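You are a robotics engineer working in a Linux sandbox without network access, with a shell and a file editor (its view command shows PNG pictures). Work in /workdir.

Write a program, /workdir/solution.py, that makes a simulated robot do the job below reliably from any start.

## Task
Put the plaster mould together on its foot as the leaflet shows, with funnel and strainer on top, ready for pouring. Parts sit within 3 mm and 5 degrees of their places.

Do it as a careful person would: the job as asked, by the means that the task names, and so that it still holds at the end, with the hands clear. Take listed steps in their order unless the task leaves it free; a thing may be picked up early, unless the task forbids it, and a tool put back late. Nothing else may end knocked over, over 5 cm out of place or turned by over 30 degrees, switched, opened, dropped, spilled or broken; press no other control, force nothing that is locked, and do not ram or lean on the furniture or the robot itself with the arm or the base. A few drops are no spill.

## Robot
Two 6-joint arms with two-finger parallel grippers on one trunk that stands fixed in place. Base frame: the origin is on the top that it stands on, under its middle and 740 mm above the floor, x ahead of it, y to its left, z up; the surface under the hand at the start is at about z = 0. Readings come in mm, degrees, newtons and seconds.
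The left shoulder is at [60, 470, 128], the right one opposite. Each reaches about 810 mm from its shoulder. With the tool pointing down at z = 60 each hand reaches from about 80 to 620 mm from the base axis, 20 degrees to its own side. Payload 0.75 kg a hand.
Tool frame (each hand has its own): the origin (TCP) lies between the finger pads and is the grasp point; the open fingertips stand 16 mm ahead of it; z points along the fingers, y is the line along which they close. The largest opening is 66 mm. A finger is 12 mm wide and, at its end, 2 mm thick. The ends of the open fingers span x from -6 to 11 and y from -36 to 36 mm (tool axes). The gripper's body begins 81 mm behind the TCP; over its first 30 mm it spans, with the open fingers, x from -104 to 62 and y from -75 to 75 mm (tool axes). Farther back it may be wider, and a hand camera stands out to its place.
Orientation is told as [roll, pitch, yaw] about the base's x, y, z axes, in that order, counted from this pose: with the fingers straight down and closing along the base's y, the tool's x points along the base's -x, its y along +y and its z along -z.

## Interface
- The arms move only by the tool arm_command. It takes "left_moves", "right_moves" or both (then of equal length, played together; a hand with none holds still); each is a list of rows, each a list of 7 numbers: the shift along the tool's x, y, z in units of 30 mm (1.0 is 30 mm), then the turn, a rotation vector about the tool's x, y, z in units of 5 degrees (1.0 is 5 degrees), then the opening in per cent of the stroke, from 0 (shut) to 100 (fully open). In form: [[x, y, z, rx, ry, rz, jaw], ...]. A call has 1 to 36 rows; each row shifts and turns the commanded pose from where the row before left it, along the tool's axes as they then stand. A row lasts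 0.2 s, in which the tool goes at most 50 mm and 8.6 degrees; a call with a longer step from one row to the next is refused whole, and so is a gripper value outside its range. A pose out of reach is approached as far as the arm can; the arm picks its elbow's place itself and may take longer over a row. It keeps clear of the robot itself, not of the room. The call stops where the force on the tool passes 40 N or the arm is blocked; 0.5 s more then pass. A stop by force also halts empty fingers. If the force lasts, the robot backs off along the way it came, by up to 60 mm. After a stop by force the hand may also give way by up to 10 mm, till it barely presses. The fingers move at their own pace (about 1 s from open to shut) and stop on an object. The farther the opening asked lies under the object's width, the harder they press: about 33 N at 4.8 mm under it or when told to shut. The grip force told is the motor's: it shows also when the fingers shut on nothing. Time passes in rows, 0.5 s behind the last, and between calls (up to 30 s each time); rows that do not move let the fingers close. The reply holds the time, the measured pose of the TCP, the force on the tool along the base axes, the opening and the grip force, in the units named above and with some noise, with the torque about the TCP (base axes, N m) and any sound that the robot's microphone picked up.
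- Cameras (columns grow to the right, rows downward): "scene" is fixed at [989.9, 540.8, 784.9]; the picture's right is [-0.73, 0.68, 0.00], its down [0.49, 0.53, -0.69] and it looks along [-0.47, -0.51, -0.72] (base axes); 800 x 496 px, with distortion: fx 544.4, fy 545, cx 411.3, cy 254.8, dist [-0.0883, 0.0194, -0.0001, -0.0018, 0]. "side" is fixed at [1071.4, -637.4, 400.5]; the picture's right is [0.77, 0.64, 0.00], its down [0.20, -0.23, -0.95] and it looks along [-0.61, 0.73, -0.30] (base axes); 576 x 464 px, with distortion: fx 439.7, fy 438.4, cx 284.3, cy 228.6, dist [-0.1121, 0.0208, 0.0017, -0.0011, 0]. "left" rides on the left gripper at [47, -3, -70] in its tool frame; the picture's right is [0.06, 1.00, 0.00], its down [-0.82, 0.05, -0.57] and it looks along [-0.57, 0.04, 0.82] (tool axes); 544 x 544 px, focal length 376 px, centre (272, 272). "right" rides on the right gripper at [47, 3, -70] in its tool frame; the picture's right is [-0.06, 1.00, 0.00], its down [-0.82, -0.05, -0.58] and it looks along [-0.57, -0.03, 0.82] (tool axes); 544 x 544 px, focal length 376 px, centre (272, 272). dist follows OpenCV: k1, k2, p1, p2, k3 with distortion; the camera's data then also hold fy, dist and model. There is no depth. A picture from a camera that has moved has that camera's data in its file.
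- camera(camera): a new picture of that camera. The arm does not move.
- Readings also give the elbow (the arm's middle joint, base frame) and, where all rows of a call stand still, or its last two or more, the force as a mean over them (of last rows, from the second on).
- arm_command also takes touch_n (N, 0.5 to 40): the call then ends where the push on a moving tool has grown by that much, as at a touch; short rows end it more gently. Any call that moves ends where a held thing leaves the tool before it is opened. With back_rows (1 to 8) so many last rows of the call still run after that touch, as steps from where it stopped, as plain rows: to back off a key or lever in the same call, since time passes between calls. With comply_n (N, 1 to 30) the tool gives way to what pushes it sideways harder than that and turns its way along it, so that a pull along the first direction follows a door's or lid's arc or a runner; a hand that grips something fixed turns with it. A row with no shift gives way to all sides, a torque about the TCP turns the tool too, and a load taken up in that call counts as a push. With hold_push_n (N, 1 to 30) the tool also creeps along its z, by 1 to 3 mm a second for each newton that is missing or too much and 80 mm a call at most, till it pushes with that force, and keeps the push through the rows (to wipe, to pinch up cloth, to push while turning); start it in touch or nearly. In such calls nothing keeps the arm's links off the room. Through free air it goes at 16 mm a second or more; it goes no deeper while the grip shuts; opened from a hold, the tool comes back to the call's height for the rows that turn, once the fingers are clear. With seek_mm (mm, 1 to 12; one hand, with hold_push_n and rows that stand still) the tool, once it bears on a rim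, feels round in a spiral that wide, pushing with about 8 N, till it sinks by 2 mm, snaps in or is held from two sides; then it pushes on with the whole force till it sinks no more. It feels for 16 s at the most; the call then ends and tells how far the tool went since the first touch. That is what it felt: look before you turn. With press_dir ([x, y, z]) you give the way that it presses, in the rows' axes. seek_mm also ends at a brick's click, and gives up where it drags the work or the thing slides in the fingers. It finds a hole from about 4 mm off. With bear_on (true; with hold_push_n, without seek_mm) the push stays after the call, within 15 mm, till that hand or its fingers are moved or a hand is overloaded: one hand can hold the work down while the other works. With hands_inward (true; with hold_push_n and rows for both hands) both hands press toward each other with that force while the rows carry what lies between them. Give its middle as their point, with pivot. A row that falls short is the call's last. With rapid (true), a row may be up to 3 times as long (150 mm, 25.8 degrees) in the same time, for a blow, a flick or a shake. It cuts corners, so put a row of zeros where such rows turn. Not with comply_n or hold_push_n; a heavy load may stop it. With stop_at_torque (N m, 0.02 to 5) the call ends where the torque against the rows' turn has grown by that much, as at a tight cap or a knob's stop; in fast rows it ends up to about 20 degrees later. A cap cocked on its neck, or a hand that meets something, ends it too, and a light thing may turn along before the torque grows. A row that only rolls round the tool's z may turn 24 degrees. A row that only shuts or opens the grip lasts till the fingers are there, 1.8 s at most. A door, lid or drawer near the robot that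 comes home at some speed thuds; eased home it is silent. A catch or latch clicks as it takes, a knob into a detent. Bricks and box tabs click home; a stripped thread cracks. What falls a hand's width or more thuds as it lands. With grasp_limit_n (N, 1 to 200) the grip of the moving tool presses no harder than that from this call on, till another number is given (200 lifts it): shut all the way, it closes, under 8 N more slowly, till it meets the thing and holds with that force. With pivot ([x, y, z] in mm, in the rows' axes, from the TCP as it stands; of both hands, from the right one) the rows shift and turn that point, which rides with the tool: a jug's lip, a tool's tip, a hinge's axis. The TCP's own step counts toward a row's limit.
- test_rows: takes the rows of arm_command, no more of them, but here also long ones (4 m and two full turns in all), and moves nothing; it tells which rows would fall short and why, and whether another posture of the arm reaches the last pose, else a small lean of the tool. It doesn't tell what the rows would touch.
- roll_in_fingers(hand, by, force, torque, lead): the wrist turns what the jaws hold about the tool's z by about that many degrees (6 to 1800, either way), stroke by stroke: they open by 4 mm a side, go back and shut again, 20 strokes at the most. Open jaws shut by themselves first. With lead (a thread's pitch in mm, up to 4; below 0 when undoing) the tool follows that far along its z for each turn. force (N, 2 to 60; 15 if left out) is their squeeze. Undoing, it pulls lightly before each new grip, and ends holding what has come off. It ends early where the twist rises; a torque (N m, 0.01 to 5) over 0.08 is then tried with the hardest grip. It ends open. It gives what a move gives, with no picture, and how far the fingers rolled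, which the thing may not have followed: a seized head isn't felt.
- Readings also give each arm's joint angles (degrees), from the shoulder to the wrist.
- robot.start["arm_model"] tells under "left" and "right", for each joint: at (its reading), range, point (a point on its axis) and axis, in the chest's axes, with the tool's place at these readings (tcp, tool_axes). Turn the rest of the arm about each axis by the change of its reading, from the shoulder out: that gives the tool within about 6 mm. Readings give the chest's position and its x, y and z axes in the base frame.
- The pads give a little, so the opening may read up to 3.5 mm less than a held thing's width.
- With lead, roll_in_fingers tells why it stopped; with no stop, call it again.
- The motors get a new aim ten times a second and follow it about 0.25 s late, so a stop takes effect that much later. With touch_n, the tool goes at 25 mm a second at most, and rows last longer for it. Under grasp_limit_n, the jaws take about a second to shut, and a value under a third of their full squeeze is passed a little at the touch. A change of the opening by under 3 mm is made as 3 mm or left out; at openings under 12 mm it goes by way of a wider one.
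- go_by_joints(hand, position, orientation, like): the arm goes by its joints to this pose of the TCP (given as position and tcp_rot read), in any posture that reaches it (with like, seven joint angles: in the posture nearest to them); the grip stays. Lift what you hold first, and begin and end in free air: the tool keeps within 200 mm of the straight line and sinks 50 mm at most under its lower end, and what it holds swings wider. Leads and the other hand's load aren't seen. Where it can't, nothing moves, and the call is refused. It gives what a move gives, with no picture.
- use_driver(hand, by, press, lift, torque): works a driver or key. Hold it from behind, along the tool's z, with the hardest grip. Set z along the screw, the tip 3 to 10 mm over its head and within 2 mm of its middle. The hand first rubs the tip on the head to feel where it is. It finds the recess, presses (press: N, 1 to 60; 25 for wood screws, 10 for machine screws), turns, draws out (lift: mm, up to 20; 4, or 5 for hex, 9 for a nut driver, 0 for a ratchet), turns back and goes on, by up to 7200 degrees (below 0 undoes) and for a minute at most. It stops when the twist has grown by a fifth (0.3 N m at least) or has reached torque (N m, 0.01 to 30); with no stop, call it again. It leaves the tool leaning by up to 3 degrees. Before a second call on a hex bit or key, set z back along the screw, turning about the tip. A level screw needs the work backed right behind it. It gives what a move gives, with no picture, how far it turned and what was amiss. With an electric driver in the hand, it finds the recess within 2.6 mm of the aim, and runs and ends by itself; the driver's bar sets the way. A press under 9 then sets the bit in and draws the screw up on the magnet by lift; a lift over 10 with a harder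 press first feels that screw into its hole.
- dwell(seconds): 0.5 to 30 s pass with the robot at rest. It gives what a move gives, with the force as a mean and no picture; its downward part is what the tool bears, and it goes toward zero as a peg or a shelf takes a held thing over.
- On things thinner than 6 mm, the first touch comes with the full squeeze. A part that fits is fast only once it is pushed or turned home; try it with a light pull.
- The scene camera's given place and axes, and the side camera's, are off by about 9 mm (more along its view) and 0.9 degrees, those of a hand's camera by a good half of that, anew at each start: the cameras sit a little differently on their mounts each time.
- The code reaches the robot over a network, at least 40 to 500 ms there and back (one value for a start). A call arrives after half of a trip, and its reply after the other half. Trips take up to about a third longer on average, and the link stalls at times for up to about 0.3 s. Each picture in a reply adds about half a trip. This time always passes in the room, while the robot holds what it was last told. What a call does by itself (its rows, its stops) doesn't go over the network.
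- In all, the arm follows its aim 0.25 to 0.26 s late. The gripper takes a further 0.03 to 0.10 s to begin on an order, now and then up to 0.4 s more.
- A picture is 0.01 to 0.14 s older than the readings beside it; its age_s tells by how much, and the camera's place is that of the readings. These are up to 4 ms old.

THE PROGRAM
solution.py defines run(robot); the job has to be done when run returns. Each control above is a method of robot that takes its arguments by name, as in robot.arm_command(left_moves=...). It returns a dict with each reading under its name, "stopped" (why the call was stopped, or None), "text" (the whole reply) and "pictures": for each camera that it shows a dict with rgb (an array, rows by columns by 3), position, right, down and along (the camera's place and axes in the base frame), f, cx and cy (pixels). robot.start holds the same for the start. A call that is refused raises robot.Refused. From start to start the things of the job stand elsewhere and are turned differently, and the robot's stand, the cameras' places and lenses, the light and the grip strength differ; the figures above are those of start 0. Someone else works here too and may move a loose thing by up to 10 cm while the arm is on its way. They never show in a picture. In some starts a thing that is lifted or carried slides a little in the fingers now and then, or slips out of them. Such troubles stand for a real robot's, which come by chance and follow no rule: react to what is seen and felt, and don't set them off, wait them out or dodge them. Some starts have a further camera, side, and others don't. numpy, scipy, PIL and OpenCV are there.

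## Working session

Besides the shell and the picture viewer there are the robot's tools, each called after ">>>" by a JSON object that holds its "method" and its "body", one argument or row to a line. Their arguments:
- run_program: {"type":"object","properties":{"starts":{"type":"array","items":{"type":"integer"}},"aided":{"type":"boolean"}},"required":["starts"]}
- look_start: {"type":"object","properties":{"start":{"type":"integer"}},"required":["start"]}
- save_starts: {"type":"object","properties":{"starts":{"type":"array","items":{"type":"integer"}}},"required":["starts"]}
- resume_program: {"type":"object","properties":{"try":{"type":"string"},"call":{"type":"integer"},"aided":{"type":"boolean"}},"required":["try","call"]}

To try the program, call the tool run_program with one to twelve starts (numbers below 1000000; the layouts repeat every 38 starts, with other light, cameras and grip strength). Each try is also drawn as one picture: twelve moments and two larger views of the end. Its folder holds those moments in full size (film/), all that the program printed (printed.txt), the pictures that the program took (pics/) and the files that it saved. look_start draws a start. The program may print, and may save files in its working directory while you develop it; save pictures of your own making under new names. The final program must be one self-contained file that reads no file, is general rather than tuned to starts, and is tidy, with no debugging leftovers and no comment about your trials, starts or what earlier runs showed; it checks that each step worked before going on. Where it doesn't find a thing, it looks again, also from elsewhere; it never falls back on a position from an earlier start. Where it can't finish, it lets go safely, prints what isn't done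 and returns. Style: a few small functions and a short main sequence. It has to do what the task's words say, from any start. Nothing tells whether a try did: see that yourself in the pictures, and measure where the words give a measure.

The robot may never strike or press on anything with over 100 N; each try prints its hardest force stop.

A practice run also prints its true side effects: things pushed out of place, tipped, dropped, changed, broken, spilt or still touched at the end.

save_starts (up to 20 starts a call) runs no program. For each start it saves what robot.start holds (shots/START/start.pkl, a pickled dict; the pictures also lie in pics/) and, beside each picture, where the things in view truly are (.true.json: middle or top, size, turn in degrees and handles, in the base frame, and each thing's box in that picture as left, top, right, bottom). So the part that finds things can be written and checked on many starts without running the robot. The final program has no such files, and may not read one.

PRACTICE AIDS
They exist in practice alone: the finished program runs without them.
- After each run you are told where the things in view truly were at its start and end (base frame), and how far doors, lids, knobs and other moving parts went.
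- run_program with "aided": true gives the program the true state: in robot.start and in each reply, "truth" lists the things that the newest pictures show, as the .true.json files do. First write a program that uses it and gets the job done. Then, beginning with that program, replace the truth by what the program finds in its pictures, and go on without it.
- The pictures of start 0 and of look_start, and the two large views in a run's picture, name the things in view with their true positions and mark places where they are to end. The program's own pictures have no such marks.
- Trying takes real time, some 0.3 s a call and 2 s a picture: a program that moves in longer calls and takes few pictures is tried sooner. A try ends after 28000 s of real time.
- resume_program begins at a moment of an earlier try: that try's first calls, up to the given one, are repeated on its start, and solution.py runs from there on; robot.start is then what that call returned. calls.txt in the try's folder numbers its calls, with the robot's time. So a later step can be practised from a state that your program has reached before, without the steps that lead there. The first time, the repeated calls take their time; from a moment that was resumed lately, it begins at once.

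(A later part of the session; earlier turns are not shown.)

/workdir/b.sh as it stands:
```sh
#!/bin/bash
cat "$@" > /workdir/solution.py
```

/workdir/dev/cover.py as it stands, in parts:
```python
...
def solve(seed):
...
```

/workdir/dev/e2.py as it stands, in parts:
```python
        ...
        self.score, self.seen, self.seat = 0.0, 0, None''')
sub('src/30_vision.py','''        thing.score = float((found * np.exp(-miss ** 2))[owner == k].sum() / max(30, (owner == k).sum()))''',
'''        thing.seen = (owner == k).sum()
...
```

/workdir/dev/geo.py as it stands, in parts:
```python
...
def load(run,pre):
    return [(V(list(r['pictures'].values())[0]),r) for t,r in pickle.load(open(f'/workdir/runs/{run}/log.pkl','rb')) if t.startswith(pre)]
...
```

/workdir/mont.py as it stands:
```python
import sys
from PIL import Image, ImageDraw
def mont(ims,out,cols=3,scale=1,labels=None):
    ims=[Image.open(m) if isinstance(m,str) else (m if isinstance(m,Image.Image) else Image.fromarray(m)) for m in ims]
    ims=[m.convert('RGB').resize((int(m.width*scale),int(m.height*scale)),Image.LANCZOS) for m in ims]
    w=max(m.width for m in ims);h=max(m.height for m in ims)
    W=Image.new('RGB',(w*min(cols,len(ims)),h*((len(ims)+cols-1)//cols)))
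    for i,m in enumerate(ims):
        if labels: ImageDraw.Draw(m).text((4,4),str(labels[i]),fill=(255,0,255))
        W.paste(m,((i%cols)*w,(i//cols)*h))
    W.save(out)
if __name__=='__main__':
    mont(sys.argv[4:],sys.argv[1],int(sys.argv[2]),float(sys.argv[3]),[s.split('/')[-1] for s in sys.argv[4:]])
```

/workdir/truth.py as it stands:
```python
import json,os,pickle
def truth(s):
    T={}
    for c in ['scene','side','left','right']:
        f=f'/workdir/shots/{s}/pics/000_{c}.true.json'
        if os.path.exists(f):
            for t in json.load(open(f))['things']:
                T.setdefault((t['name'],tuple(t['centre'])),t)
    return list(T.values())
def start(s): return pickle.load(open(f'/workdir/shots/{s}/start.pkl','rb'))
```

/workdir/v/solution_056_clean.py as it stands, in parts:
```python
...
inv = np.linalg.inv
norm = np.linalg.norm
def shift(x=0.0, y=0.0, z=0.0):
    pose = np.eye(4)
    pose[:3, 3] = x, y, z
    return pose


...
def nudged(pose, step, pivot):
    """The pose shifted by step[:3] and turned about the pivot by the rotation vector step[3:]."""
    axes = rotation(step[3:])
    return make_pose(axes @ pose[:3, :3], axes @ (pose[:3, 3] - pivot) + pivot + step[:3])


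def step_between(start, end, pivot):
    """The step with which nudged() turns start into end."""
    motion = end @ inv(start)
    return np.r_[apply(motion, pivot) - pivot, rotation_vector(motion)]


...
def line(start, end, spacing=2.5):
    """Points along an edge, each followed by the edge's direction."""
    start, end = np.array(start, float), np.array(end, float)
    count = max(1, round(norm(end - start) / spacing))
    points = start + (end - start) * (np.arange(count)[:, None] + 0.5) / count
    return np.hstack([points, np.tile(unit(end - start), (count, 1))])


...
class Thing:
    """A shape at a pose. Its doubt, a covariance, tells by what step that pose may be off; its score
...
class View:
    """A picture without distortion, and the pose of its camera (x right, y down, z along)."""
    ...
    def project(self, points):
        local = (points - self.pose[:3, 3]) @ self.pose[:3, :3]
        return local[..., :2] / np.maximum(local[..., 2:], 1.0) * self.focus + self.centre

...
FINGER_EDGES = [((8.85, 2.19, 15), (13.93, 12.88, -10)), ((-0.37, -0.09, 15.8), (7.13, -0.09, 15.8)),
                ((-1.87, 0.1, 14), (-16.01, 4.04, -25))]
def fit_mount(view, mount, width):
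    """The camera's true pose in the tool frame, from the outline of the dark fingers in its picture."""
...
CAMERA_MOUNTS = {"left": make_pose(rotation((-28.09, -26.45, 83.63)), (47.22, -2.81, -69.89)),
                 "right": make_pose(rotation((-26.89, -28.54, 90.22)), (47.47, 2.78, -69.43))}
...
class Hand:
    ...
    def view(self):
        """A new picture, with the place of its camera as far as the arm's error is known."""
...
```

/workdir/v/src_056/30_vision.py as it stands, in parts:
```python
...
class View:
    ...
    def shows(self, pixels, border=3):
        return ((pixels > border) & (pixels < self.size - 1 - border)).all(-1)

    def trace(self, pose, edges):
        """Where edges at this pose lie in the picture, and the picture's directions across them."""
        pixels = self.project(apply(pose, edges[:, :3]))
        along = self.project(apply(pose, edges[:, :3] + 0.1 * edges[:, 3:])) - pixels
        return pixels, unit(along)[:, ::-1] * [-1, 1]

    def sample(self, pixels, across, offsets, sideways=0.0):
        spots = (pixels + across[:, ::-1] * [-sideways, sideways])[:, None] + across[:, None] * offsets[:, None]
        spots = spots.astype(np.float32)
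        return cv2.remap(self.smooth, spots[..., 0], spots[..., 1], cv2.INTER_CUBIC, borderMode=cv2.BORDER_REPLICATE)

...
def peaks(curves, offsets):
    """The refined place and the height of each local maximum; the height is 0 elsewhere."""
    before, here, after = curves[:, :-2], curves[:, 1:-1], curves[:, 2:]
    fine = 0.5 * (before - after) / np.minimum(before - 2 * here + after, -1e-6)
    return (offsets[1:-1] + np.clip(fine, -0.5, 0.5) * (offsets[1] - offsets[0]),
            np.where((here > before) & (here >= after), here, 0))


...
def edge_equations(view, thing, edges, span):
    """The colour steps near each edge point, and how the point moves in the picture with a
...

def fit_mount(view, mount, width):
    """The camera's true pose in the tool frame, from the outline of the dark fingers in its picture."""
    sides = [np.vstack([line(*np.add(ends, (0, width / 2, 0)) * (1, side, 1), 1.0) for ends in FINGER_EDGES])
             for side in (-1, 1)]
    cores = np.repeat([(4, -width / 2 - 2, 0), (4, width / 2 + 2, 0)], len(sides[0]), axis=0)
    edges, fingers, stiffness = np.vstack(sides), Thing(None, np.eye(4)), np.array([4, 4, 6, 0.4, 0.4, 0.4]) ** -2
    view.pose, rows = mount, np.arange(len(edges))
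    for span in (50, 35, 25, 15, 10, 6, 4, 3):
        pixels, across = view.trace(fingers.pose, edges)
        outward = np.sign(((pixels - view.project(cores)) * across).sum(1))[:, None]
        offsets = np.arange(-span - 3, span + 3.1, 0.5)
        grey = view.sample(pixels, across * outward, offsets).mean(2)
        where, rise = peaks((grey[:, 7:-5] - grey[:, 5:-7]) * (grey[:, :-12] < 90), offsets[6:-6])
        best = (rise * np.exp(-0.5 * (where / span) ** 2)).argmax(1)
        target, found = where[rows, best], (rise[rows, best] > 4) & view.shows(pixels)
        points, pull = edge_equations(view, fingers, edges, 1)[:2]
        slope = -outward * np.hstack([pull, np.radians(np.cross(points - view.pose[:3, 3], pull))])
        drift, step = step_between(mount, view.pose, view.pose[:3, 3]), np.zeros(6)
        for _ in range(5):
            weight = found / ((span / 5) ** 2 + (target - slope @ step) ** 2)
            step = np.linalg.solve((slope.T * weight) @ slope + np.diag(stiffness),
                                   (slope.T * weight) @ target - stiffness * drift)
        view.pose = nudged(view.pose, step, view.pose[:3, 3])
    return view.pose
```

```bash
cd /workdir/dev && ls ../runs/056_start500/pics | head -8; cat > t90.py <<'EOF'
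from lib import *
st=start(508); ims=[]
for side in ('left','right'):
    v=View(st['pictures'][side]); w=st[side+'_width']
    m=fit_mount(v,CAMERA_MOUNTS[side],w)
    print(side,w,step_between(CAMERA_MOUNTS[side],m,m[:3,3]))
    im=cv2.resize(v.rgb,None,fx=1.5,fy=1.5,interpolation=cv2.INTER_CUBIC)
    edges=np.vstack([np.vstack([line(*np.add(ends, (0, w / 2, 0)) * (1, s, 1), 1.0) for ends in FINGER_EDGES]) for s in (-1,1)])
    for pose,col in ((m,(0,255,0)),(CAMERA_MOUNTS[side],(255,0,0))):
        v.pose=pose
        for q in (v.project(edges[:,:3])+.5)*1.5: cv2.circle(im,tuple(np.round(q*16).astype(int).tolist()),20,col,-1,cv2.LINE_AA,4)
    ims.append(im)
cv2.imwrite('../v/m.png',np.hstack(ims)[...,::-1])
EOF
python t90.py
```

```text
000_left.json
000_left.png
000_right.json
000_right.png
000_scene.json
000_scene.png
000_side.json
000_side.png
left 65.9 [-0.06  6.42 -6.31 -0.19  0.24  0.25]
right 65.9 [ -5.66   3.99 -11.18  -0.69   0.46  -1.4 ]
```

View /workdir/v/m.png

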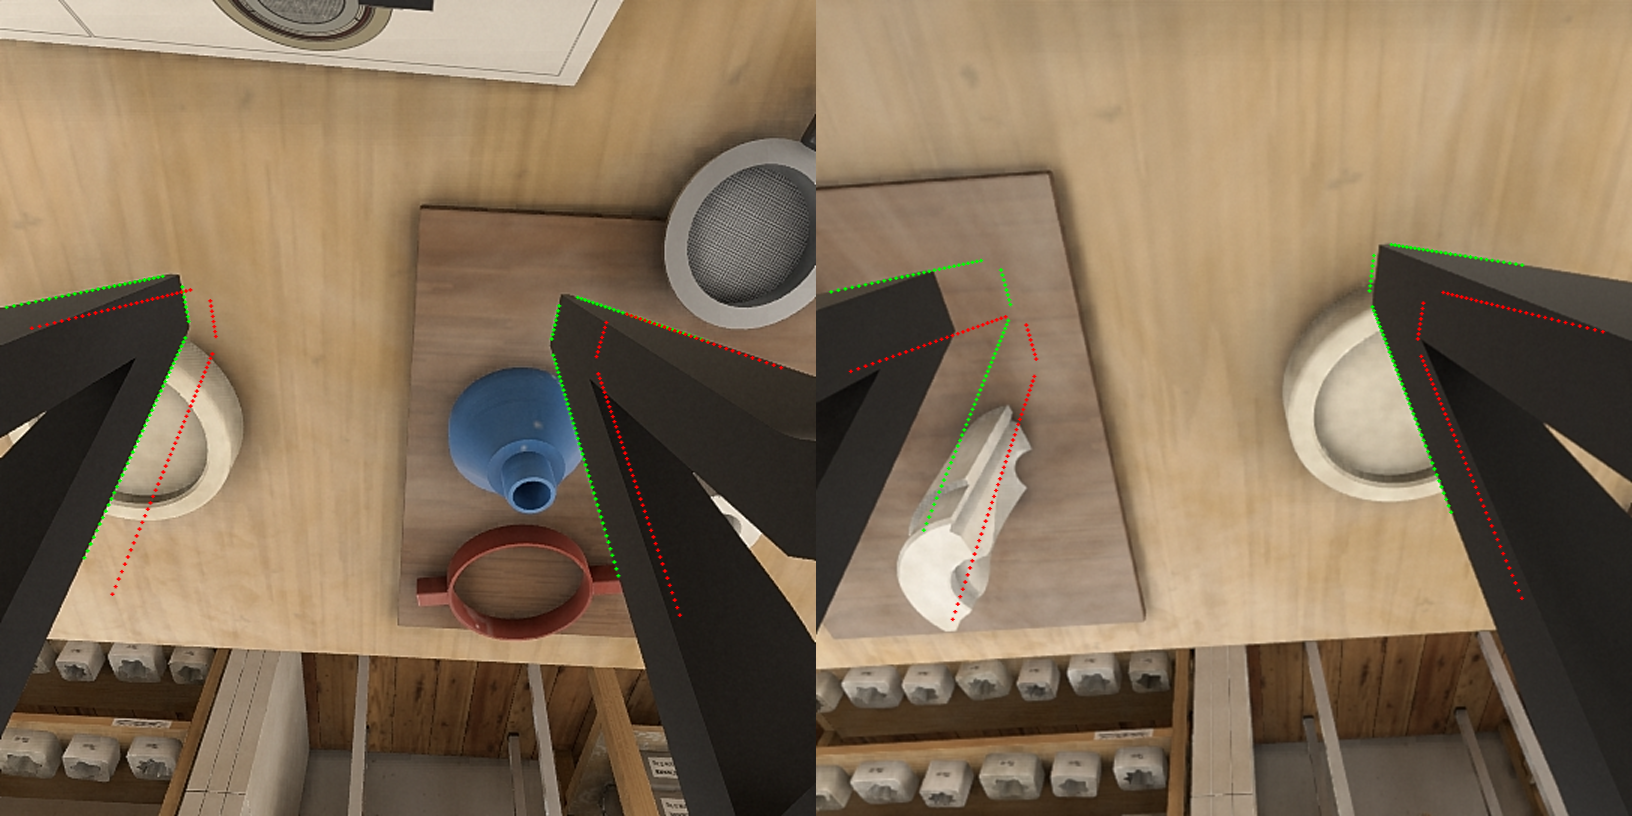

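```bash
cd /workdir/dev && cat ../runs/056_start500/pics/000_left.json | head -c 600; echo; cat > t91.py <<'EOF'
from lib import *
import json,os
def pics():
    seen={}
    for d in sorted(glob.glob('/workdir/runs/*_start*'))+sorted(glob.glob('/workdir/shots/*')):
        s=int(d.split('start')[-1].split('/')[-1])
        if os.path.exists(d+'/pics/000_left.png') and os.path.exists(d+'/pics/000_right.png'): seen[s]=d
    for s,d in sorted(seen.items()):
        for side in ('left','right'):
            meta=json.load(open(f'{d}/pics/000_{side}.json'))
            yield s,side,dict(meta,rgb=cv2.imread(f'{d}/pics/000_{side}.png')[...,::-1])
if __name__=='__main__':
    P=list(pics()); print(len(P)); print({k:v for k,v in P[-1][2].items() if k!='rgb'})
EOF
python t91.py
```

```text
{"position": [322.3, 191.4, 287.5], "right": [-0.0545, 0.9984, 0.0124], "down": [0.8225, 0.038, 0.5676], "along": [0.5663, 0.041, -0.8232], "f": 376.2, "cx": 272.0, "cy": 272.0, "age_s": 0.052}
384
{'position': [298.1, -695.9, 329.8], 'right': [0.0646, 0.9978, 0.015], 'down': [0.8292, -0.062, 0.5556], 'along': [0.5553, -0.0234, -0.8313], 'f': 376.2, 'cx': 272.0, 'cy': 272.0, 'age_s': 0.019}
```

```bash
cd /workdir && python - <<'EOF'
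import sys; sys.path.insert(0,'dev')
s=open('src/30_vision.py').read()
i=s.index('def fit_mount(')
new='''def fit_fingers(view, mount, width):
    """Moves the camera, in the tool frame, till the fingers' outline lies on the dark fingers in its
    picture. Gives the share of the outline that was found, and the camera's pose."""
    sides = [np.vstack([line(*np.add(ends, (0, width / 2, 0)) * (1, side, 1), 1.0) for ends in FINGER_EDGES])
             for side in (-1, 1)]
    cores = np.repeat([(4, -width / 2 - 2, 0), (4, width / 2 + 2, 0)], len(sides[0]), axis=0)
    edges, fingers, stiffness = np.vstack(sides), Thing(None, np.eye(4)), np.array([4, 4, 6, 0.4, 0.4, 0.4]) ** -2
    rows = np.arange(len(edges))
    for span in (50, 35, 25, 15, 10, 6, 4, 3):
        pixels, across = view.trace(fingers.pose, edges)
        outward = np.sign(((pixels - view.project(cores)) * across).sum(1))[:, None]
        offsets = np.arange(-span - 3, span + 3.1, 0.5)
        grey = view.sample(pixels, across * outward, offsets).mean(2)
        where, rise = peaks((grey[:, 7:-5] - grey[:, 5:-7]) * (grey[:, :-12] < 90), offsets[6:-6])
        best = (rise * np.exp(-0.5 * (where / span) ** 2)).argmax(1)
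        target, found = where[rows, best], (rise[rows, best] > 4) & view.shows(pixels)
        points, pull = edge_equations(view, fingers, edges, 1)[:2]
        slope = -outward * np.hstack([pull, np.radians(np.cross(points - view.pivot, pull))])
        drift, step = step_between(mount, view.pose, view.pivot), np.zeros(6)
        for _ in range(5):
            weight = found / ((span / 5) ** 2 + (target - slope @ step) ** 2)
            step = np.linalg.solve((slope.T * weight) @ slope + np.diag(stiffness),
                                   (slope.T * weight) @ target - stiffness * drift)
        view.pose = nudged(view.pose, step, view.pivot)
    return np.mean(found * np.exp(-target ** 2)), view.pose


def fit_mount(view, mount, width):
    """The camera's true pose in the tool frame: the best fit to the fingers, begun from places all
    round the one on its mount."""
    fits = []
    for view.pose in [mount @ shift(x, y, z) for x in (-6, 0, 6) for y in (-6, 0, 6) for z in (-12, 0, 12)]:
        fits.append(fit_fingers(view, mount, width))
    view.pose = max(fits, key=lambda fit: fit[0])[1]
    return view.pose


'''
open('src/30_vision.py','w').write(s[:i]+new)
EOF
cd dev && cat > t92.py <<'EOF'
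from t91 import *
from multiprocessing import Pool
cv2.setNumThreads(1)
def one(a):
    s,side,p=a
    v=View(p); M=CAMERA_MOUNTS[side]; v.pose=M
    s0,m0=fit_fingers(v,M,66.0)
    t=time.process_time(); m=fit_mount(v,M,66.0); t=time.process_time()-t
    s1,_=fit_fingers(v,M,66.0)
    return s,side,s0,s1,step_between(m0,m,m[:3,3]),inv(M)[:3,:3]@(m-M)[:3,3],step_between(M,m,m[:3,3])[3:],t
if __name__=='__main__':
    R=Pool(os.cpu_count()).map(one,list(pics()))
    print('time',np.mean([r[-1] for r in R]))
    print('scores',np.percentile([r[3] for r in R],[0,1,5,50,100]))
    print('sd',np.std([r[5] for r in R],0),np.abs([r[5] for r in R]).max(0),'rot',np.std([r[6] for r in R],0),np.abs([r[6] for r in R]).max(0))
    for r in R:
        if norm(r[4][:3])>0.4 or r[3]<0.6: print(r[0],r[1],'%.2f %.2f'%r[2:4],r[4],r[5],r[6])
EOF
nproc; time python t92.py
```

```text
2
time 0.488675203096354
scores [0.83 0.85 0.89 0.97 0.99]
sd [3.16 2.87 5.66] [10.04  7.77 16.5 ] rot [0.35 0.3  0.36] [0.98 1.13 1.1 ]
508 right 0.55 0.90 [-4.43  4.46 15.89  0.24 -0.34  1.23] [9.16 5.05 9.02] [-0.46  0.13 -0.17]
real	1m51.901s
user	3m33.138s
sys	0m2.450s
```

```bash
cd /workdir/dev && cat > t93.py <<'EOF'
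from t91 import *
from multiprocessing import Pool
cv2.setNumThreads(1)
def one(a):
    s,side,p=a
    rng=np.random.default_rng(s*2+(side=='left'))
    v=View(p); M=CAMERA_MOUNTS[side]
    m=fit_mount(v,M,66.0)
    e=rng.normal(size=3)*(3,3,6); e*=3.8/norm(e/(3,3,6))
    N=m@shift(*-e); v.pose=N
    old=fit_fingers(v,N,66.0)[1]
    new=fit_mount(v,N,66.0)
    return norm((old-m)[:3,3]),norm((new-m)[:3,3])
if __name__=='__main__':
    R=np.array(Pool(2).map(one,list(pics())[::3]))
    print(len(R),'old bad',(R[:,0]>1.5).sum(),'new bad',(R[:,1]>1.5).sum(),R.max(0))
EOF
python t93.py; cd .. && ./b.sh src/[1-9]*.py && python dev/unused.py; awk 'length>120' solution.py | wc -l; python -c "import ast;ast.parse(open('solution.py').read())"; diff v/solution_056_clean.py solution.py; mkdir -p v/src_058 && cp src/*.py v/src_058/ && cp solution.py v/solution_058_clean.py
```

```text
128 old bad 28 new bad 0 [37.55  0.15]
once ['run']
undefined set()
long adjust 34
long viewpoints 27
long plan 28
0
457,458c457,459
< def fit_mount(view, mount, width):
<     """The camera's true pose in the tool frame, from the outline of the dark fingers in its picture."""
---
> def fit_fingers(view, mount, width):
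>     """Moves the camera, in the tool frame, till the fingers' outline lies on the dark fingers in its
>     picture. Gives the share of the outline that was found, and the camera's pose."""
463c464
<     view.pose, rows = mount, np.arange(len(edges))
---
>     rows = np.arange(len(edges))
473,474c474,475
<         slope = -outward * np.hstack([pull, np.radians(np.cross(points - view.pose[:3, 3], pull))])
<         drift, step = step_between(mount, view.pose, view.pose[:3, 3]), np.zeros(6)
---
>         slope = -outward * np.hstack([pull, np.radians(np.cross(points - view.pivot, pull))])
>         drift, step = step_between(mount, view.pose, view.pivot), np.zeros(6)
479c480,490
<         view.pose = nudged(view.pose, step, view.pose[:3, 3])
---
>         view.pose = nudged(view.pose, step, view.pivot)
>     return np.mean(found * np.exp(-target ** 2)), view.pose
> 
> 
> def fit_mount(view, mount, width):
>     """The camera's true pose in the tool frame: the best fit to the fingers, begun from places all
>     round the one on its mount."""
>     fits = []
>     for view.pose in [mount @ shift(x, y, z) for x in (-6, 0, 6) for y in (-6, 0, 6) for z in (-12, 0, 12)]:
>         fits.append(fit_fingers(view, mount, width))
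>     view.pose = max(fits, key=lambda fit: fit[0])[1]
```

>>> {"method": "run_program", "body": {
  "starts": [524,525,526,527,528,529,530,531,532,533,534,535],
  "aided": false
}}

```text
start 524: the program ran to its end; ended at 1071 s after 382 calls; force stops 0; side effects: none; picture: runs/059_start524/film.png
truly, at the start (base frame, mm): mould foot middle [470.0, 40.0, 15.0], turned 90.0 degrees; mould wall middle [557.0, -359.0, 55.0], turned 19.0 degrees; mould wall middle [497.0, -199.0, 55.0], turned -170.0 degrees; mould wall middle [394.0, -297.0, 55.0], turned 50.0 degrees; mould hoop middle [590.0, 295.0, 19.0], turned 100.0 degrees; pouring collar middle [510.0, 400.0, 25.0], turned 90.0 degrees; slip funnel middle [460.0, 275.0, 42.0], turned 180.0 degrees; slip strainer middle [368.0, 436.0, 21.0], turned -70.0 degrees; mould leaflet middle [188.0, 45.0, 133.0], turned 90.0 degrees; mould fittings board middle [495.0, 330.0, 5.0], turned 90.0 degrees; mould wall board middle [495.0, -250.0, 5.0], turned 90.0 degrees
truly, at the end (base frame, mm): mould foot middle [470.0, 40.0, 15.0], turned 90.0 degrees; mould wall middle [500.0, 41.0, 65.0], turned -61.0 degrees; mould wall middle [456.0, 65.0, 65.0], turned 58.0 degrees; mould wall middle [457.0, 14.0, 65.0], turned 179.0 degrees; mould hoop middle [471.0, 40.0, 95.0], turned 90.0 degrees; pouring collar middle [472.0, 41.0, 119.0], turned 127.0 degrees; slip funnel middle [471.0, 41.0, 146.0], turned 79.0 degrees; slip strainer middle [470.0, 67.0, 178.0], turned 88.0 degrees; mould fittings board middle [495.0, 330.0, 5.0], turned 90.0 degrees; mould wall board middle [495.0, -250.0, 5.0], turned 90.0 degrees
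Trouble: stopped in row 6 (left hand): the held thing left the tool
Trouble: the collar is not where it was
Trouble: stopped in row 27 (left hand): the held thing left the tool
Trouble: no grip takes the funnel to its place
Trouble: no grip takes the funnel to its place
Trouble: no grip takes the funnel to its place
The mould is ready for pouring.

start 525: the program ran to its end; ended at 691 s after 286 calls; force stops 0; side effects: none; picture: runs/059_start525/film.png
truly, at the start (base frame, mm): mould foot middle [470.0, -10.0, 15.0], turned 90.0 degrees; mould wall middle [567.0, -483.0, 20.0], turned 1.0 degrees; mould wall middle [497.0, -249.0, 55.0], turned -170.0 degrees; mould wall middle [394.0, -347.0, 55.0], turned 50.0 degrees; mould hoop middle [590.0, 245.0, 19.0], turned 100.0 degrees; pouring collar middle [510.0, 350.0, 25.0], turned 90.0 degrees; slip funnel middle [460.0, 225.0, 42.0], turned 180.0 degrees; slip strainer middle [314.0, 394.0, 16.0], turned 71.0 degrees; mould leaflet middle [190.0, -10.0, 133.0], turned 90.0 degrees; mould wall board middle [495.0, -300.0, 5.0], turned 90.0 degrees; mould fittings board middle [495.0, 280.0, 5.0], turned 90.0 degrees
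truly, at the end (base frame, mm): mould foot middle [470.0, -10.0, 15.0], turned 90.0 degrees; mould wall middle [499.0, -9.0, 65.0], turned -63.0 degrees; mould wall middle [456.0, 15.0, 65.0], turned 57.0 degrees; mould wall middle [456.0, -34.0, 65.0], turned 177.0 degrees; mould hoop middle [470.0, -10.0, 95.0], turned 88.0 degrees; pouring collar middle [470.0, -10.0, 119.0], turned 88.0 degrees; slip funnel middle [471.0, -10.0, 146.0], turned 87.0 degrees; slip strainer middle [471.0, 17.0, 178.0], turned 88.0 degrees; mould fittings board middle [495.0, 280.0, 5.0], turned 90.0 degrees; mould wall board middle [495.0, -300.0, 5.0], turned 90.0 degrees
The mould is ready for pouring.

start 526: the program ran to its end; ended at 615 s after 270 calls; force stops 0; side effects: none; picture: runs/059_start526/film.png
truly, at the start (base frame, mm): mould foot middle [470.0, -10.0, 15.0], turned 90.0 degrees; mould wall middle [567.0, -404.0, 55.0], turned 109.0 degrees; mould wall middle [497.0, -249.0, 55.0], turned -170.0 degrees; mould wall middle [394.0, -347.0, 55.0], turned 50.0 degrees; mould hoop middle [590.0, 245.0, 19.0], turned 100.0 degrees; pouring collar middle [510.0, 350.0, 25.0], turned 90.0 degrees; slip funnel middle [460.0, 225.0, 42.0], turned 180.0 degrees; slip strainer middle [343.0, 344.0, 21.0], turned 77.0 degrees; mould leaflet middle [174.0, -8.0, 133.0], turned 91.0 degrees; mould fittings board middle [495.0, 280.0, 5.0], turned 90.0 degrees; mould wall board middle [495.0, -300.0, 5.0], turned 90.0 degrees
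truly, at the end (base frame, mm): mould foot middle [470.0, -10.0, 15.0], turned 90.0 degrees; mould wall middle [499.0, -8.0, 65.0], turned -60.0 degrees; mould wall middle [454.0, 14.0, 65.0], turned 61.0 degrees; mould wall middle [457.0, -36.0, 65.0], turned -180.0 degrees; mould hoop middle [470.0, -10.0, 95.0], turned 90.0 degrees; pouring collar middle [470.0, -10.0, 119.0], turned 90.0 degrees; slip funnel middle [471.0, -10.0, 146.0], turned 16.0 degrees; slip strainer middle [470.0, 16.0, 178.0], turned 90.0 degrees; mould wall board middle [495.0, -300.0, 5.0], turned 90.0 degrees; mould fittings board middle [495.0, 280.0, 5.0], turned 90.0 degrees
Trouble: stopped in row 5 (right hand): the held thing left the tool
The mould is ready for pouring.

start 527: the program ran to its end; ended at 1123 s after 385 calls; force stops 0; side effects: none; picture: runs/059_start527/film.png
truly, at the start (base frame, mm): mould foot middle [470.0, -10.0, 15.0], turned 90.0 degrees; mould wall middle [538.0, -394.0, 55.0], turned -155.0 degrees; mould wall middle [497.0, -249.0, 55.0], turned -170.0 degrees; mould wall middle [394.0, -347.0, 55.0], turned 50.0 degrees; mould hoop middle [597.0, 252.0, 19.0], turned 101.0 degrees; pouring collar middle [515.0, 356.0, 25.0], turned 91.0 degrees; slip funnel middle [467.0, 230.0, 42.0], turned -179.0 degrees; slip strainer middle [368.0, 399.0, 21.0], turned -117.0 degrees; mould leaflet middle [177.0, -9.0, 133.0], turned 91.0 degrees; mould fittings board middle [501.0, 285.0, 5.0], turned 91.0 degrees; mould wall board middle [495.0, -300.0, 5.0], turned 90.0 degrees
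truly, at the end (base frame, mm): mould foot middle [470.0, -10.0, 15.0], turned 90.0 degrees; mould wall middle [499.0, -9.0, 65.0], turned -61.0 degrees; mould wall middle [455.0, 14.0, 65.0], turned 61.0 degrees; mould wall middle [457.0, -36.0, 65.0], turned -180.0 degrees; mould hoop middle [470.0, -10.0, 95.0], turned 91.0 degrees; pouring collar middle [471.0, -10.0, 119.0], turned 91.0 degrees; slip funnel middle [471.0, -10.0, 146.0], turned -176.0 degrees; slip strainer middle [470.0, 14.0, 178.0], turned 91.0 degrees; mould wall board middle [495.0, -300.0, 5.0], turned 90.0 degrees; mould fittings board middle [501.0, 285.0, 5.0], turned 91.0 degrees
Trouble: stopped in row 23 (right hand): the held thing left the tool
Trouble: stopped in row 5 (right hand): the held thing left the tool
Trouble: stopped in row 18 (left hand): the held thing left the tool
Trouble: stopped in row 7 (left hand): the held thing left the tool
Trouble: the strainer is not where it was
The mould is ready for pouring.

start 528: the program ran to its end; ended at 787 s after 317 calls; force stops 0; side effects: none; picture: runs/059_start528/film.png
truly, at the start (base frame, mm): mould foot middle [470.0, 40.0, 15.0], turned 90.0 degrees; mould wall middle [544.0, -427.0, 20.0], turned -31.0 degrees; mould wall middle [497.0, -199.0, 55.0], turned -170.0 degrees; mould wall middle [394.0, -297.0, 55.0], turned 50.0 degrees; mould hoop middle [590.0, 295.0, 19.0], turned 100.0 degrees; pouring collar middle [510.0, 400.0, 25.0], turned 90.0 degrees; slip funnel middle [460.0, 275.0, 42.0], turned 180.0 degrees; slip strainer middle [370.0, 452.0, 21.0], turned 48.0 degrees; mould leaflet middle [190.0, 40.0, 133.0], turned 90.0 degrees; mould wall board middle [495.0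, -250.0, 5.0], turned 90.0 degrees; mould fittings board middle [495.0, 330.0, 5.0], turned 90.0 degrees
truly, at the end (base frame, mm): mould foot middle [470.0, 40.0, 15.0], turned 90.0 degrees; mould wall middle [499.0, 41.0, 65.0], turned -62.0 degrees; mould wall middle [455.0, 64.0, 65.0], turned 59.0 degrees; mould wall middle [457.0, 13.0, 65.0], turned 179.0 degrees; mould hoop middle [471.0, 39.0, 95.0], turned 89.0 degrees; pouring collar middle [471.0, 41.0, 119.0], turned 90.0 degrees; slip funnel middle [471.0, 41.0, 146.0], turned 57.0 degrees; slip strainer middle [470.0, 66.0, 178.0], turned 90.0 degrees; mould fittings board middle [495.0, 330.0, 5.0], turned 90.0 degrees; mould wall board middle [495.0, -250.0, 5.0], turned 90.0 degrees
The mould is ready for pouring.

start 529: the program ran to its end; ended at 779 s after 330 calls; force stops 0; side effects: none; picture: runs/059_start529/film.png
truly, at the start (base frame, mm): mould foot middle [470.0, 90.0, 15.0], turned 90.0 degrees; mould wall middle [591.0, -252.0, 55.0], turned 105.0 degrees; mould wall middle [497.0, -292.0, 55.0], turned 3.0 degrees; mould wall middle [394.0, -247.0, 55.0], turned 50.0 degrees; mould hoop middle [590.0, 345.0, 19.0], turned 100.0 degrees; pouring collar middle [510.0, 450.0, 25.0], turned 90.0 degrees; slip funnel middle [460.0, 325.0, 42.0], turned 180.0 degrees; slip strainer middle [301.0, 454.0, 13.0], turned -134.0 degrees; mould leaflet middle [190.0, 90.0, 133.0], turned 90.0 degrees; mould wall board middle [495.0, -200.0, 5.0], turned 90.0 degrees; mould fittings board middle [495.0, 380.0, 5.0], turned 90.0 degrees
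truly, at the end (base frame, mm): mould foot middle [470.0, 90.0, 15.0], turned 90.0 degrees; mould wall middle [456.0, 64.0, 65.0], turned 179.0 degrees; mould wall middle [498.0, 90.0, 65.0], turned -62.0 degrees; mould wall middle [455.0, 114.0, 65.0], turned 60.0 degrees; mould hoop middle [470.0, 90.0, 95.0], turned 90.0 degrees; pouring collar middle [470.0, 89.0, 119.0], turned 90.0 degrees; slip funnel middle [471.0, 89.0, 146.0], turned 60.0 degrees; slip strainer middle [470.0, 115.0, 178.0], turned 90.0 degrees; mould fittings board middle [495.0, 380.0, 5.0], turned 90.0 degrees; mould wall board middle [495.0, -200.0, 5.0], turned 90.0 degrees; mould leaflet middle [190.0, 90.0, 133.0], turned 90.0 degrees
The mould is ready for pouring.

start 530: the program ran to its end; ended at 904 s after 318 calls; force stops 0; side effects: none; picture: runs/059_start530/film.png
truly, at the start (base frame, mm): mould foot middle [470.0, 40.0, 15.0], turned 90.0 degrees; mould wall middle [505.0, -348.0, 55.0], turned 155.0 degrees; mould wall middle [497.0, -199.0, 55.0], turned -170.0 degrees; mould wall middle [394.0, -297.0, 55.0], turned 50.0 degrees; mould hoop middle [632.0, 379.0, 19.0], turned 71.0 degrees; pouring collar middle [510.0, 400.0, 25.0], turned 90.0 degrees; slip funnel middle [460.0, 275.0, 42.0], turned 180.0 degrees; slip strainer middle [336.0, 461.0, 17.0], turned 149.0 degrees; mould fittings board middle [495.0, 330.0, 5.0], turned 90.0 degrees; mould leaflet middle [172.0, 58.0, 133.0], turned 87.0 degrees; mould wall board middle [495.0, -250.0, 5.0], turned 90.0 degrees
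truly, at the end (base frame, mm): mould foot middle [470.0, 40.0, 15.0], turned 90.0 degrees; mould wall middle [498.0, 41.0, 65.0], turned -60.0 degrees; mould wall middle [454.0, 64.0, 65.0], turned 60.0 degrees; mould wall middle [457.0, 13.0, 65.0], turned -179.0 degrees; mould hoop middle [470.0, 40.0, 95.0], turned -92.0 degrees; pouring collar middle [469.0, 41.0, 119.0], turned 90.0 degrees; slip funnel middle [470.0, 40.0, 146.0], turned 43.0 degrees; slip strainer middle [470.0, 65.0, 178.0], turned 89.0 degrees; mould fittings board middle [495.0, 330.0, 5.0], turned 90.0 degrees; mould wall board middle [495.0, -250.0, 5.0], turned 90.0 degrees
The mould is ready for pouring.

start 531: the program ran to its end; ended at 525 s after 222 calls; force stops 0; side effects: none; picture: runs/059_start531/film.png
truly, at the start (base frame, mm): mould foot middle [470.0, -60.0, 15.0], turned 90.0 degrees; mould wall middle [594.0, -441.0, 55.0], turned 128.0 degrees; mould wall middle [497.0, -299.0, 55.0], turned -170.0 degrees; mould wall middle [394.0, -397.0, 55.0], turned 50.0 degrees; mould hoop middle [590.0, 195.0, 19.0], turned 100.0 degrees; pouring collar middle [510.0, 300.0, 25.0], turned 90.0 degrees; slip funnel middle [460.0, 175.0, 42.0], turned 180.0 degrees; slip strainer middle [373.0, 313.0, 21.0], turned 69.0 degrees; mould leaflet middle [169.0, -54.0, 133.0], turned 90.0 degrees; mould fittings board middle [495.0, 230.0, 5.0], turned 90.0 degrees; mould wall board middle [495.0, -350.0, 5.0], turned 90.0 degrees
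truly, at the end (base frame, mm): mould foot middle [470.0, -60.0, 15.0], turned 90.0 degrees; mould wall middle [498.0, -59.0, 65.0], turned -59.0 degrees; mould wall middle [454.0, -36.0, 65.0], turned 61.0 degrees; mould wall middle [457.0, -86.0, 65.0], turned -180.0 degrees; mould hoop middle [470.0, -60.0, 95.0], turned 91.0 degrees; pouring collar middle [470.0, -60.0, 119.0], turned 92.0 degrees; slip funnel middle [470.0, -59.0, 146.0], turned 15.0 degrees; slip strainer middle [470.0, -34.0, 178.0], turned 91.0 degrees; mould wall board middle [495.0, -350.0, 5.0], turned 90.0 degrees; mould fittings board middle [495.0, 230.0, 5.0], turned 90.0 degrees
The mould is ready for pouring.

start 532: the program ran to its end; ended at 783 s after 292 calls; force stops 0; side effects: none; picture: runs/059_start532/film.png
truly, at the start (base frame, mm): mould foot middle [470.0, 40.0, 15.0], turned 90.0 degrees; mould wall middle [586.0, -317.0, 55.0], turned -174.0 degrees; mould wall middle [497.0, -199.0, 55.0], turned -170.0 degrees; mould wall middle [394.0, -297.0, 55.0], turned 50.0 degrees; mould hoop middle [590.0, 295.0, 19.0], turned 100.0 degrees; pouring collar middle [510.0, 400.0, 25.0], turned 90.0 degrees; slip funnel middle [460.0, 275.0, 42.0], turned 180.0 degrees; slip strainer middle [380.0, 391.0, 21.0], turned -11.0 degrees; mould leaflet middle [164.0, 66.0, 133.0], turned 91.0 degrees; mould wall board middle [495.0, -250.0, 5.0], turned 90.0 degrees; mould fittings board middle [495.0, 330.0, 5.0], turned 90.0 degrees
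truly, at the end (base frame, mm): mould foot middle [470.0, 40.0, 15.0], turned 90.0 degrees; mould wall middle [498.0, 41.0, 65.0], turned -61.0 degrees; mould wall middle [454.0, 64.0, 65.0], turned 60.0 degrees; mould wall middle [456.0, 15.0, 65.0], turned -180.0 degrees; mould hoop middle [469.0, 41.0, 95.0], turned 90.0 degrees; pouring collar middle [470.0, 40.0, 119.0], turned 87.0 degrees; slip funnel middle [470.0, 41.0, 146.0], turned 1.0 degrees; slip strainer middle [470.0, 67.0, 178.0], turned 90.0 degrees; mould fittings board middle [495.0, 330.0, 5.0], turned 90.0 degrees; mould wall board middle [495.0, -250.0, 5.0], turned 90.0 degrees
Trouble: the wall is not where it was
The mould is ready for pouring.

start 533: the program ran to its end; ended at 917 s after 346 calls; force stops 0; side effects: none; picture: runs/059_start533/film.png
truly, at the start (base frame, mm): mould foot middle [470.0, 90.0, 15.0], turned 90.0 degrees; mould wall middle [520.0, -300.0, 55.0], turned 70.0 degrees; mould wall middle [497.0, -149.0, 55.0], turned -170.0 degrees; mould wall middle [394.0, -247.0, 55.0], turned 50.0 degrees; mould hoop middle [590.0, 345.0, 19.0], turned 100.0 degrees; pouring collar middle [510.0, 450.0, 25.0], turned 90.0 degrees; slip funnel middle [460.0, 325.0, 42.0], turned 180.0 degrees; slip strainer middle [328.0, 452.0, 19.0], turned 111.0 degrees; mould leaflet middle [170.0, 103.0, 133.0], turned 91.0 degrees; mould fittings board middle [495.0, 380.0, 5.0], turned 90.0 degrees; mould wall board middle [495.0, -200.0, 5.0], turned 90.0 degrees
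truly, at the end (base frame, mm): mould foot middle [470.0, 90.0, 15.0], turned 90.0 degrees; mould wall middle [499.0, 90.0, 65.0], turned -62.0 degrees; mould wall middle [455.0, 114.0, 65.0], turned 59.0 degrees; mould wall middle [456.0, 64.0, 65.0], turned 178.0 degrees; mould hoop middle [470.0, 90.0, 95.0], turned 88.0 degrees; pouring collar middle [470.0, 89.0, 119.0], turned 90.0 degrees; slip funnel middle [470.0, 89.0, 146.0], turned 125.0 degrees; slip strainer middle [472.0, 116.0, 178.0], turned 89.0 degrees; mould fittings board middle [495.0, 380.0, 5.0], turned 90.0 degrees; mould wall board middle [495.0, -200.0, 5.0], turned 90.0 degrees; mould leaflet middle [170.0, 103.0, 133.0], turned 91.0 degrees
Trouble: the funnel is not where it was
Trouble: the strainer does not lie as it seemed
The mould is ready for pouring.

start 534: the program ran to its end; ended at 885 s after 358 calls; force stops 0; side effects: none; picture: runs/059_start534/film.png
truly, at the start (base frame, mm): mould foot middle [470.0, 40.0, 15.0], turned 90.0 degrees; mould wall middle [563.0, -345.0, 55.0], turned 55.0 degrees; mould wall middle [497.0, -199.0, 55.0], turned -170.0 degrees; mould wall middle [394.0, -297.0, 55.0], turned 50.0 degrees; mould hoop middle [590.0, 295.0, 19.0], turned 100.0 degrees; pouring collar middle [510.0, 400.0, 25.0], turned 90.0 degrees; slip funnel middle [460.0, 275.0, 42.0], turned 180.0 degrees; slip strainer middle [330.0, 422.0, 19.0], turned 100.0 degrees; mould leaflet middle [160.0, 51.0, 133.0], turned 91.0 degrees; mould fittings board middle [495.0, 330.0, 5.0], turned 90.0 degrees; mould wall board middle [495.0, -250.0, 5.0], turned 90.0 degrees
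truly, at the end (base frame, mm): mould foot middle [470.0, 40.0, 15.0], turned 90.0 degrees; mould wall middle [497.0, 40.0, 65.0], turned -62.0 degrees; mould wall middle [454.0, 64.0, 65.0], turned 60.0 degrees; mould wall middle [455.0, 14.0, 65.0], turned 177.0 degrees; mould hoop middle [470.0, 40.0, 95.0], turned 89.0 degrees; pouring collar middle [469.0, 40.0, 119.0], turned 90.0 degrees; slip funnel middle [470.0, 40.0, 146.0], turned 29.0 degrees; slip strainer middle [470.0, 65.0, 178.0], turned 89.0 degrees; mould fittings board middle [495.0, 330.0, 5.0], turned 90.0 degrees; mould wall board middle [495.0, -250.0, 5.0], turned 90.0 degrees
Trouble: the wall is not where it was
Trouble: the wall is not where it was
Trouble: the wall is not seen in the hand
Trouble: the strainer is not where it was
The mould is ready for pouring.

start 535: the program ran to its end; ended at 699 s after 275 calls; force stops 0; side effects: none; picture: runs/059_start535/film.png
truly, at the start (base frame, mm): mould foot middle [473.0, -57.0, 15.0], turned 90.0 degrees; mould wall middle [591.0, -402.0, 55.0], turned 105.0 degrees; mould wall middle [497.0, -299.0, 55.0], turned -170.0 degrees; mould wall middle [394.0, -397.0, 55.0], turned 50.0 degrees; mould hoop middle [590.0, 195.0, 19.0], turned 100.0 degrees; pouring collar middle [510.0, 300.0, 25.0], turned 90.0 degrees; slip funnel middle [460.0, 175.0, 42.0], turned -180.0 degrees; slip strainer middle [352.0, 280.0, 21.0], turned 93.0 degrees; mould leaflet middle [171.0, -40.0, 133.0], turned 90.0 degrees; mould fittings board middle [495.0, 230.0, 5.0], turned 90.0 degrees; mould wall board middle [495.0, -350.0, 5.0], turned 90.0 degrees
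truly, at the end (base frame, mm): mould foot middle [474.0, -57.0, 15.0], turned 90.0 degrees; mould wall middle [502.0, -58.0, 65.0], turned -64.0 degrees; mould wall middle [459.0, -33.0, 65.0], turned 57.0 degrees; mould wall middle [459.0, -82.0, 65.0], turned 177.0 degrees; mould hoop middle [473.0, -58.0, 95.0], turned 87.0 degrees; pouring collar middle [474.0, -57.0, 119.0], turned 92.0 degrees; slip funnel middle [474.0, -56.0, 146.0], turned 25.0 degrees; slip strainer middle [475.0, -32.0, 178.0], turned 87.0 degrees; mould wall board middle [495.0, -350.0, 5.0], turned 90.0 degrees; mould fittings board middle [495.0, 230.0, 5.0], turned 90.0 degrees
The mould is ready for pouring.
```

```bash
cd /workdir && cat dev/ends.py && python dev/ends.py <<'EOF'
524 470 40 90 500 41 -61 456 65 58 457 14 179 471 40 90 472 41 471 41 470 67 88
525 470 -10 90 499 -9 -63 456 15 57 456 -34 177 470 -10 88 470 -10 471 -10 471 17 88
526 470 -10 90 499 -8 -60 454 14 61 457 -36 -180 470 -10 90 470 -10 471 -10 470 16 90
527 470 -10 90 499 -9 -61 455 14 61 457 -36 -180 470 -10 91 471 -10 471 -10 470 14 91
528 470 40 90 499 41 -62 455 64 59 457 13 179 471 39 89 471 41 471 41 470 66 90
529 470 90 90 498 90 -62 455 114 60 456 64 179 470 90 90 470 89 471 89 470 115 90
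530 470 40 90 498 41 -60 454 64 60 457 13 -179 470 40 -92 469 41 470 40 470 65 89
531 470 -60 90 498 -59 -59 454 -36 61 457 -86 -180 470 -60 91 470 -60 470 -59 470 -34 91
532 470 40 90 498 41 -61 454 64 60 456 15 -180 469 41 90 470 40 470 41 470 67 90
533 470 90 90 499 90 -62 455 114 59 456 64 178 470 90 88 470 89 470 89 472 116 89
534 470 40 90 497 40 -62 454 64 60 455 14 177 470 40 89 469 40 470 40 470 65 89
535 474 -57 90 502 -58 -64 459 -33 57 459 -82 177 473 -58 87 474 -57 474 -56 475 -32 87
EOF
ls runs/059_start524/film; python -c "
from PIL import Image; print(Image.open('runs/059_start524/film.png').size)"; cmp solution.py v/solution_058_clean.py && cmp solution.py runs/059_start535/solution.py && echo same
```

```text
import sys,numpy as np
# row: start, foot x y yaw, 3x wall x y yaw, hoop x y yaw, collar x y, funnel x y, strainer x y yaw
for l in sys.stdin:
    v=list(map(float,l.split())); s=int(v[0]); f=np.array(v[1:3]); fy=v[3]-90; v=v[4:]
    R=lambda a:np.array([[np.cos(np.radians(a)),-np.sin(np.radians(a))],[np.sin(np.radians(a)),np.cos(np.radians(a))]])
    w=lambda a,p:abs((a+p/2)%p-p/2); D=[];A=[]
    for k in range(3):
        x,y,a=v[3*k:3*k+3]; n=min((-60,60,180),key=lambda n:w(a-n,360))+fy
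        D.append(np.linalg.norm([x,y]-f-R(n)@(12.6,25.2))); A.append(w(a-n,360))
    D+=[np.linalg.norm(v[9:11]-f),np.linalg.norm(v[12:14]-f),np.linalg.norm(v[14:16]-f),np.linalg.norm(v[16:18]-f-R(fy)@(0,26))]
    A+=[w(v[11]-90-fy,180),w(v[18]-90-fy,360)]
    print(s,'worst %.1f mm, %.0f deg'%(max(D),max(A)))
524 worst 2.2 mm, 2 deg
525 worst 2.1 mm, 3 deg
526 worst 1.0 mm, 1 deg
527 worst 2.0 mm, 1 deg
528 worst 1.8 mm, 2 deg
529 worst 1.7 mm, 2 deg
530 worst 1.8 mm, 2 deg
531 worst 1.0 mm, 1 deg
532 worst 1.4 mm, 1 deg
533 worst 2.0 mm, 2 deg
534 worst 2.5 mm, 3 deg
535 worst 2.7 mm, 4 deg
00_0s.png
01_40s.png
02_92s.png
03_139s.png
04_178s.png
05_261s.png
06_327s.png
07_458s.png
08_569s.png
09_725s.png
10_1005s.png
11_1071s.png
(1280, 1000)
same
```

View /workdir/runs/059_start527/film.png

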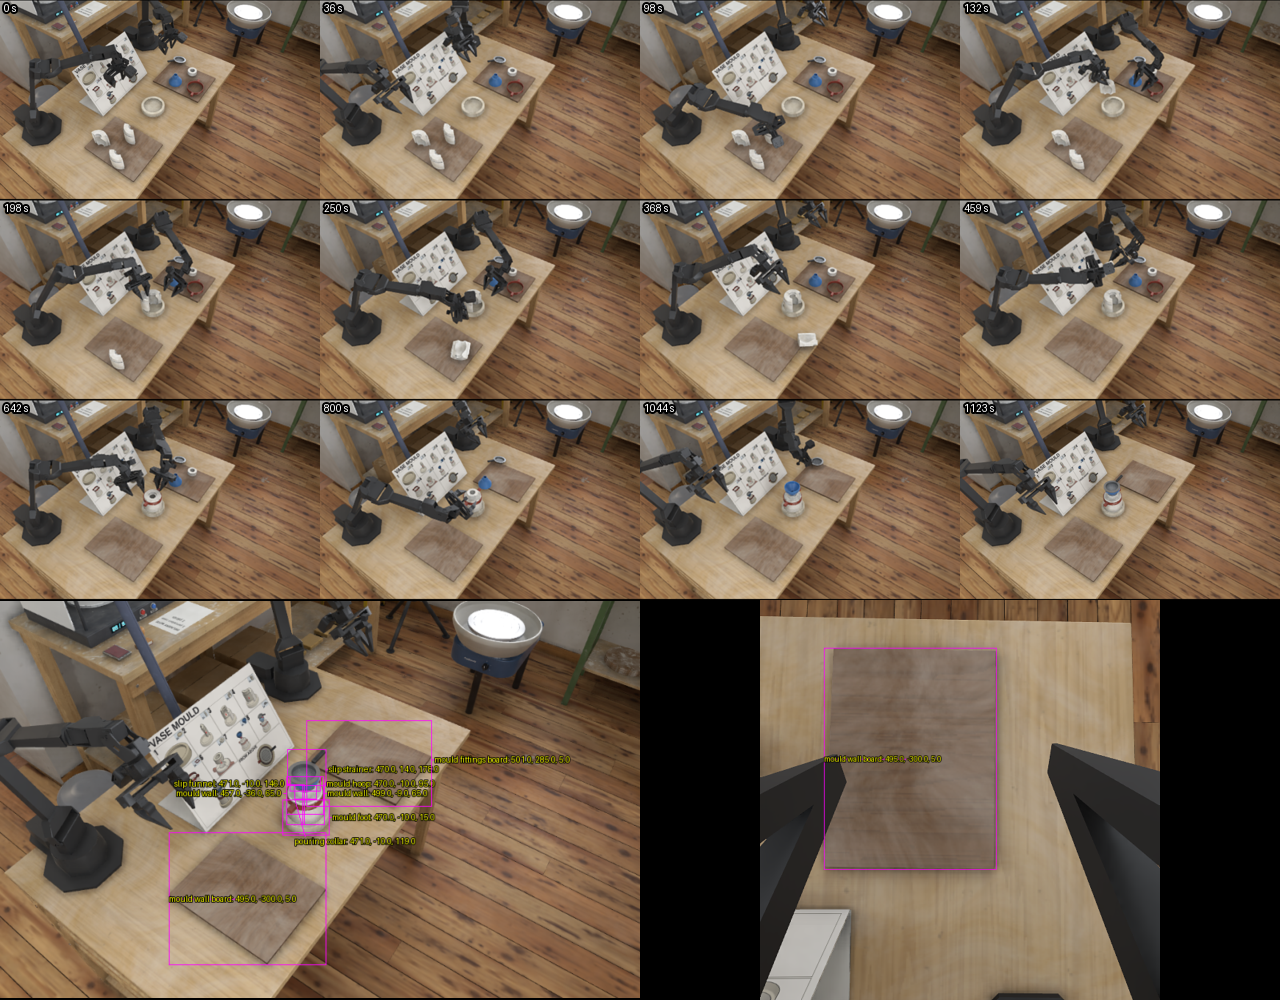

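```bash
cd /workdir && python mont.py v/m.png 4 0.6 $(for s in $(seq 524 535); do ls runs/059_start$s/film/11_*.png; done) && grep -nE "open\(|pickle|truth|aided|debug|TODO|dbg|sleep|imwrite|\.save" solution.py; grep -n "^import\|^from\|print(" solution.py; head -14 solution.py; cat runs/059_start5{2[4-9],3[0-5]}/printed.txt | sed 's/row [0-9]* ([a-z]* hand)/row/' | sort | uniq -c | sort -rn
```

```text
6:import copy
7:from collections import namedtuple
8:from operator import attrgetter
10:import cv2
11:import numpy as np
12:from scipy.linalg import block_diag
13:from scipy.spatial.transform import Rotation
1840:        print("Trouble:", trouble)
1881:            print("Trouble:", trouble)
1902:    print("Not done: " + ", ".join(undone) if undone else "The mould is ready for pouring.")
"""Puts the plaster vase mould together on its foot, in the order of its leaflet.

Parts are found by fitting their edges to pictures. One hand carries a part while the
other hand's camera watches and steers it into place. Units: mm, degrees, newtons.
"""
import copy
from collections import namedtuple
from operator import attrgetter

import cv2
import numpy as np
from scipy.linalg import block_diag
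from scipy.spatial.transform import Rotation

     12 The mould is ready for pouring.
      7 Trouble: stopped in row: the held thing left the tool
      3 Trouble: the wall is not where it was
      3 Trouble: no grip takes the funnel to its place
      2 Trouble: the strainer is not where it was
      1 Trouble: the wall is not seen in the hand
      1 Trouble: the strainer does not lie as it seemed
      1 Trouble: the funnel is not where it was
      1 Trouble: the collar is not where it was
```

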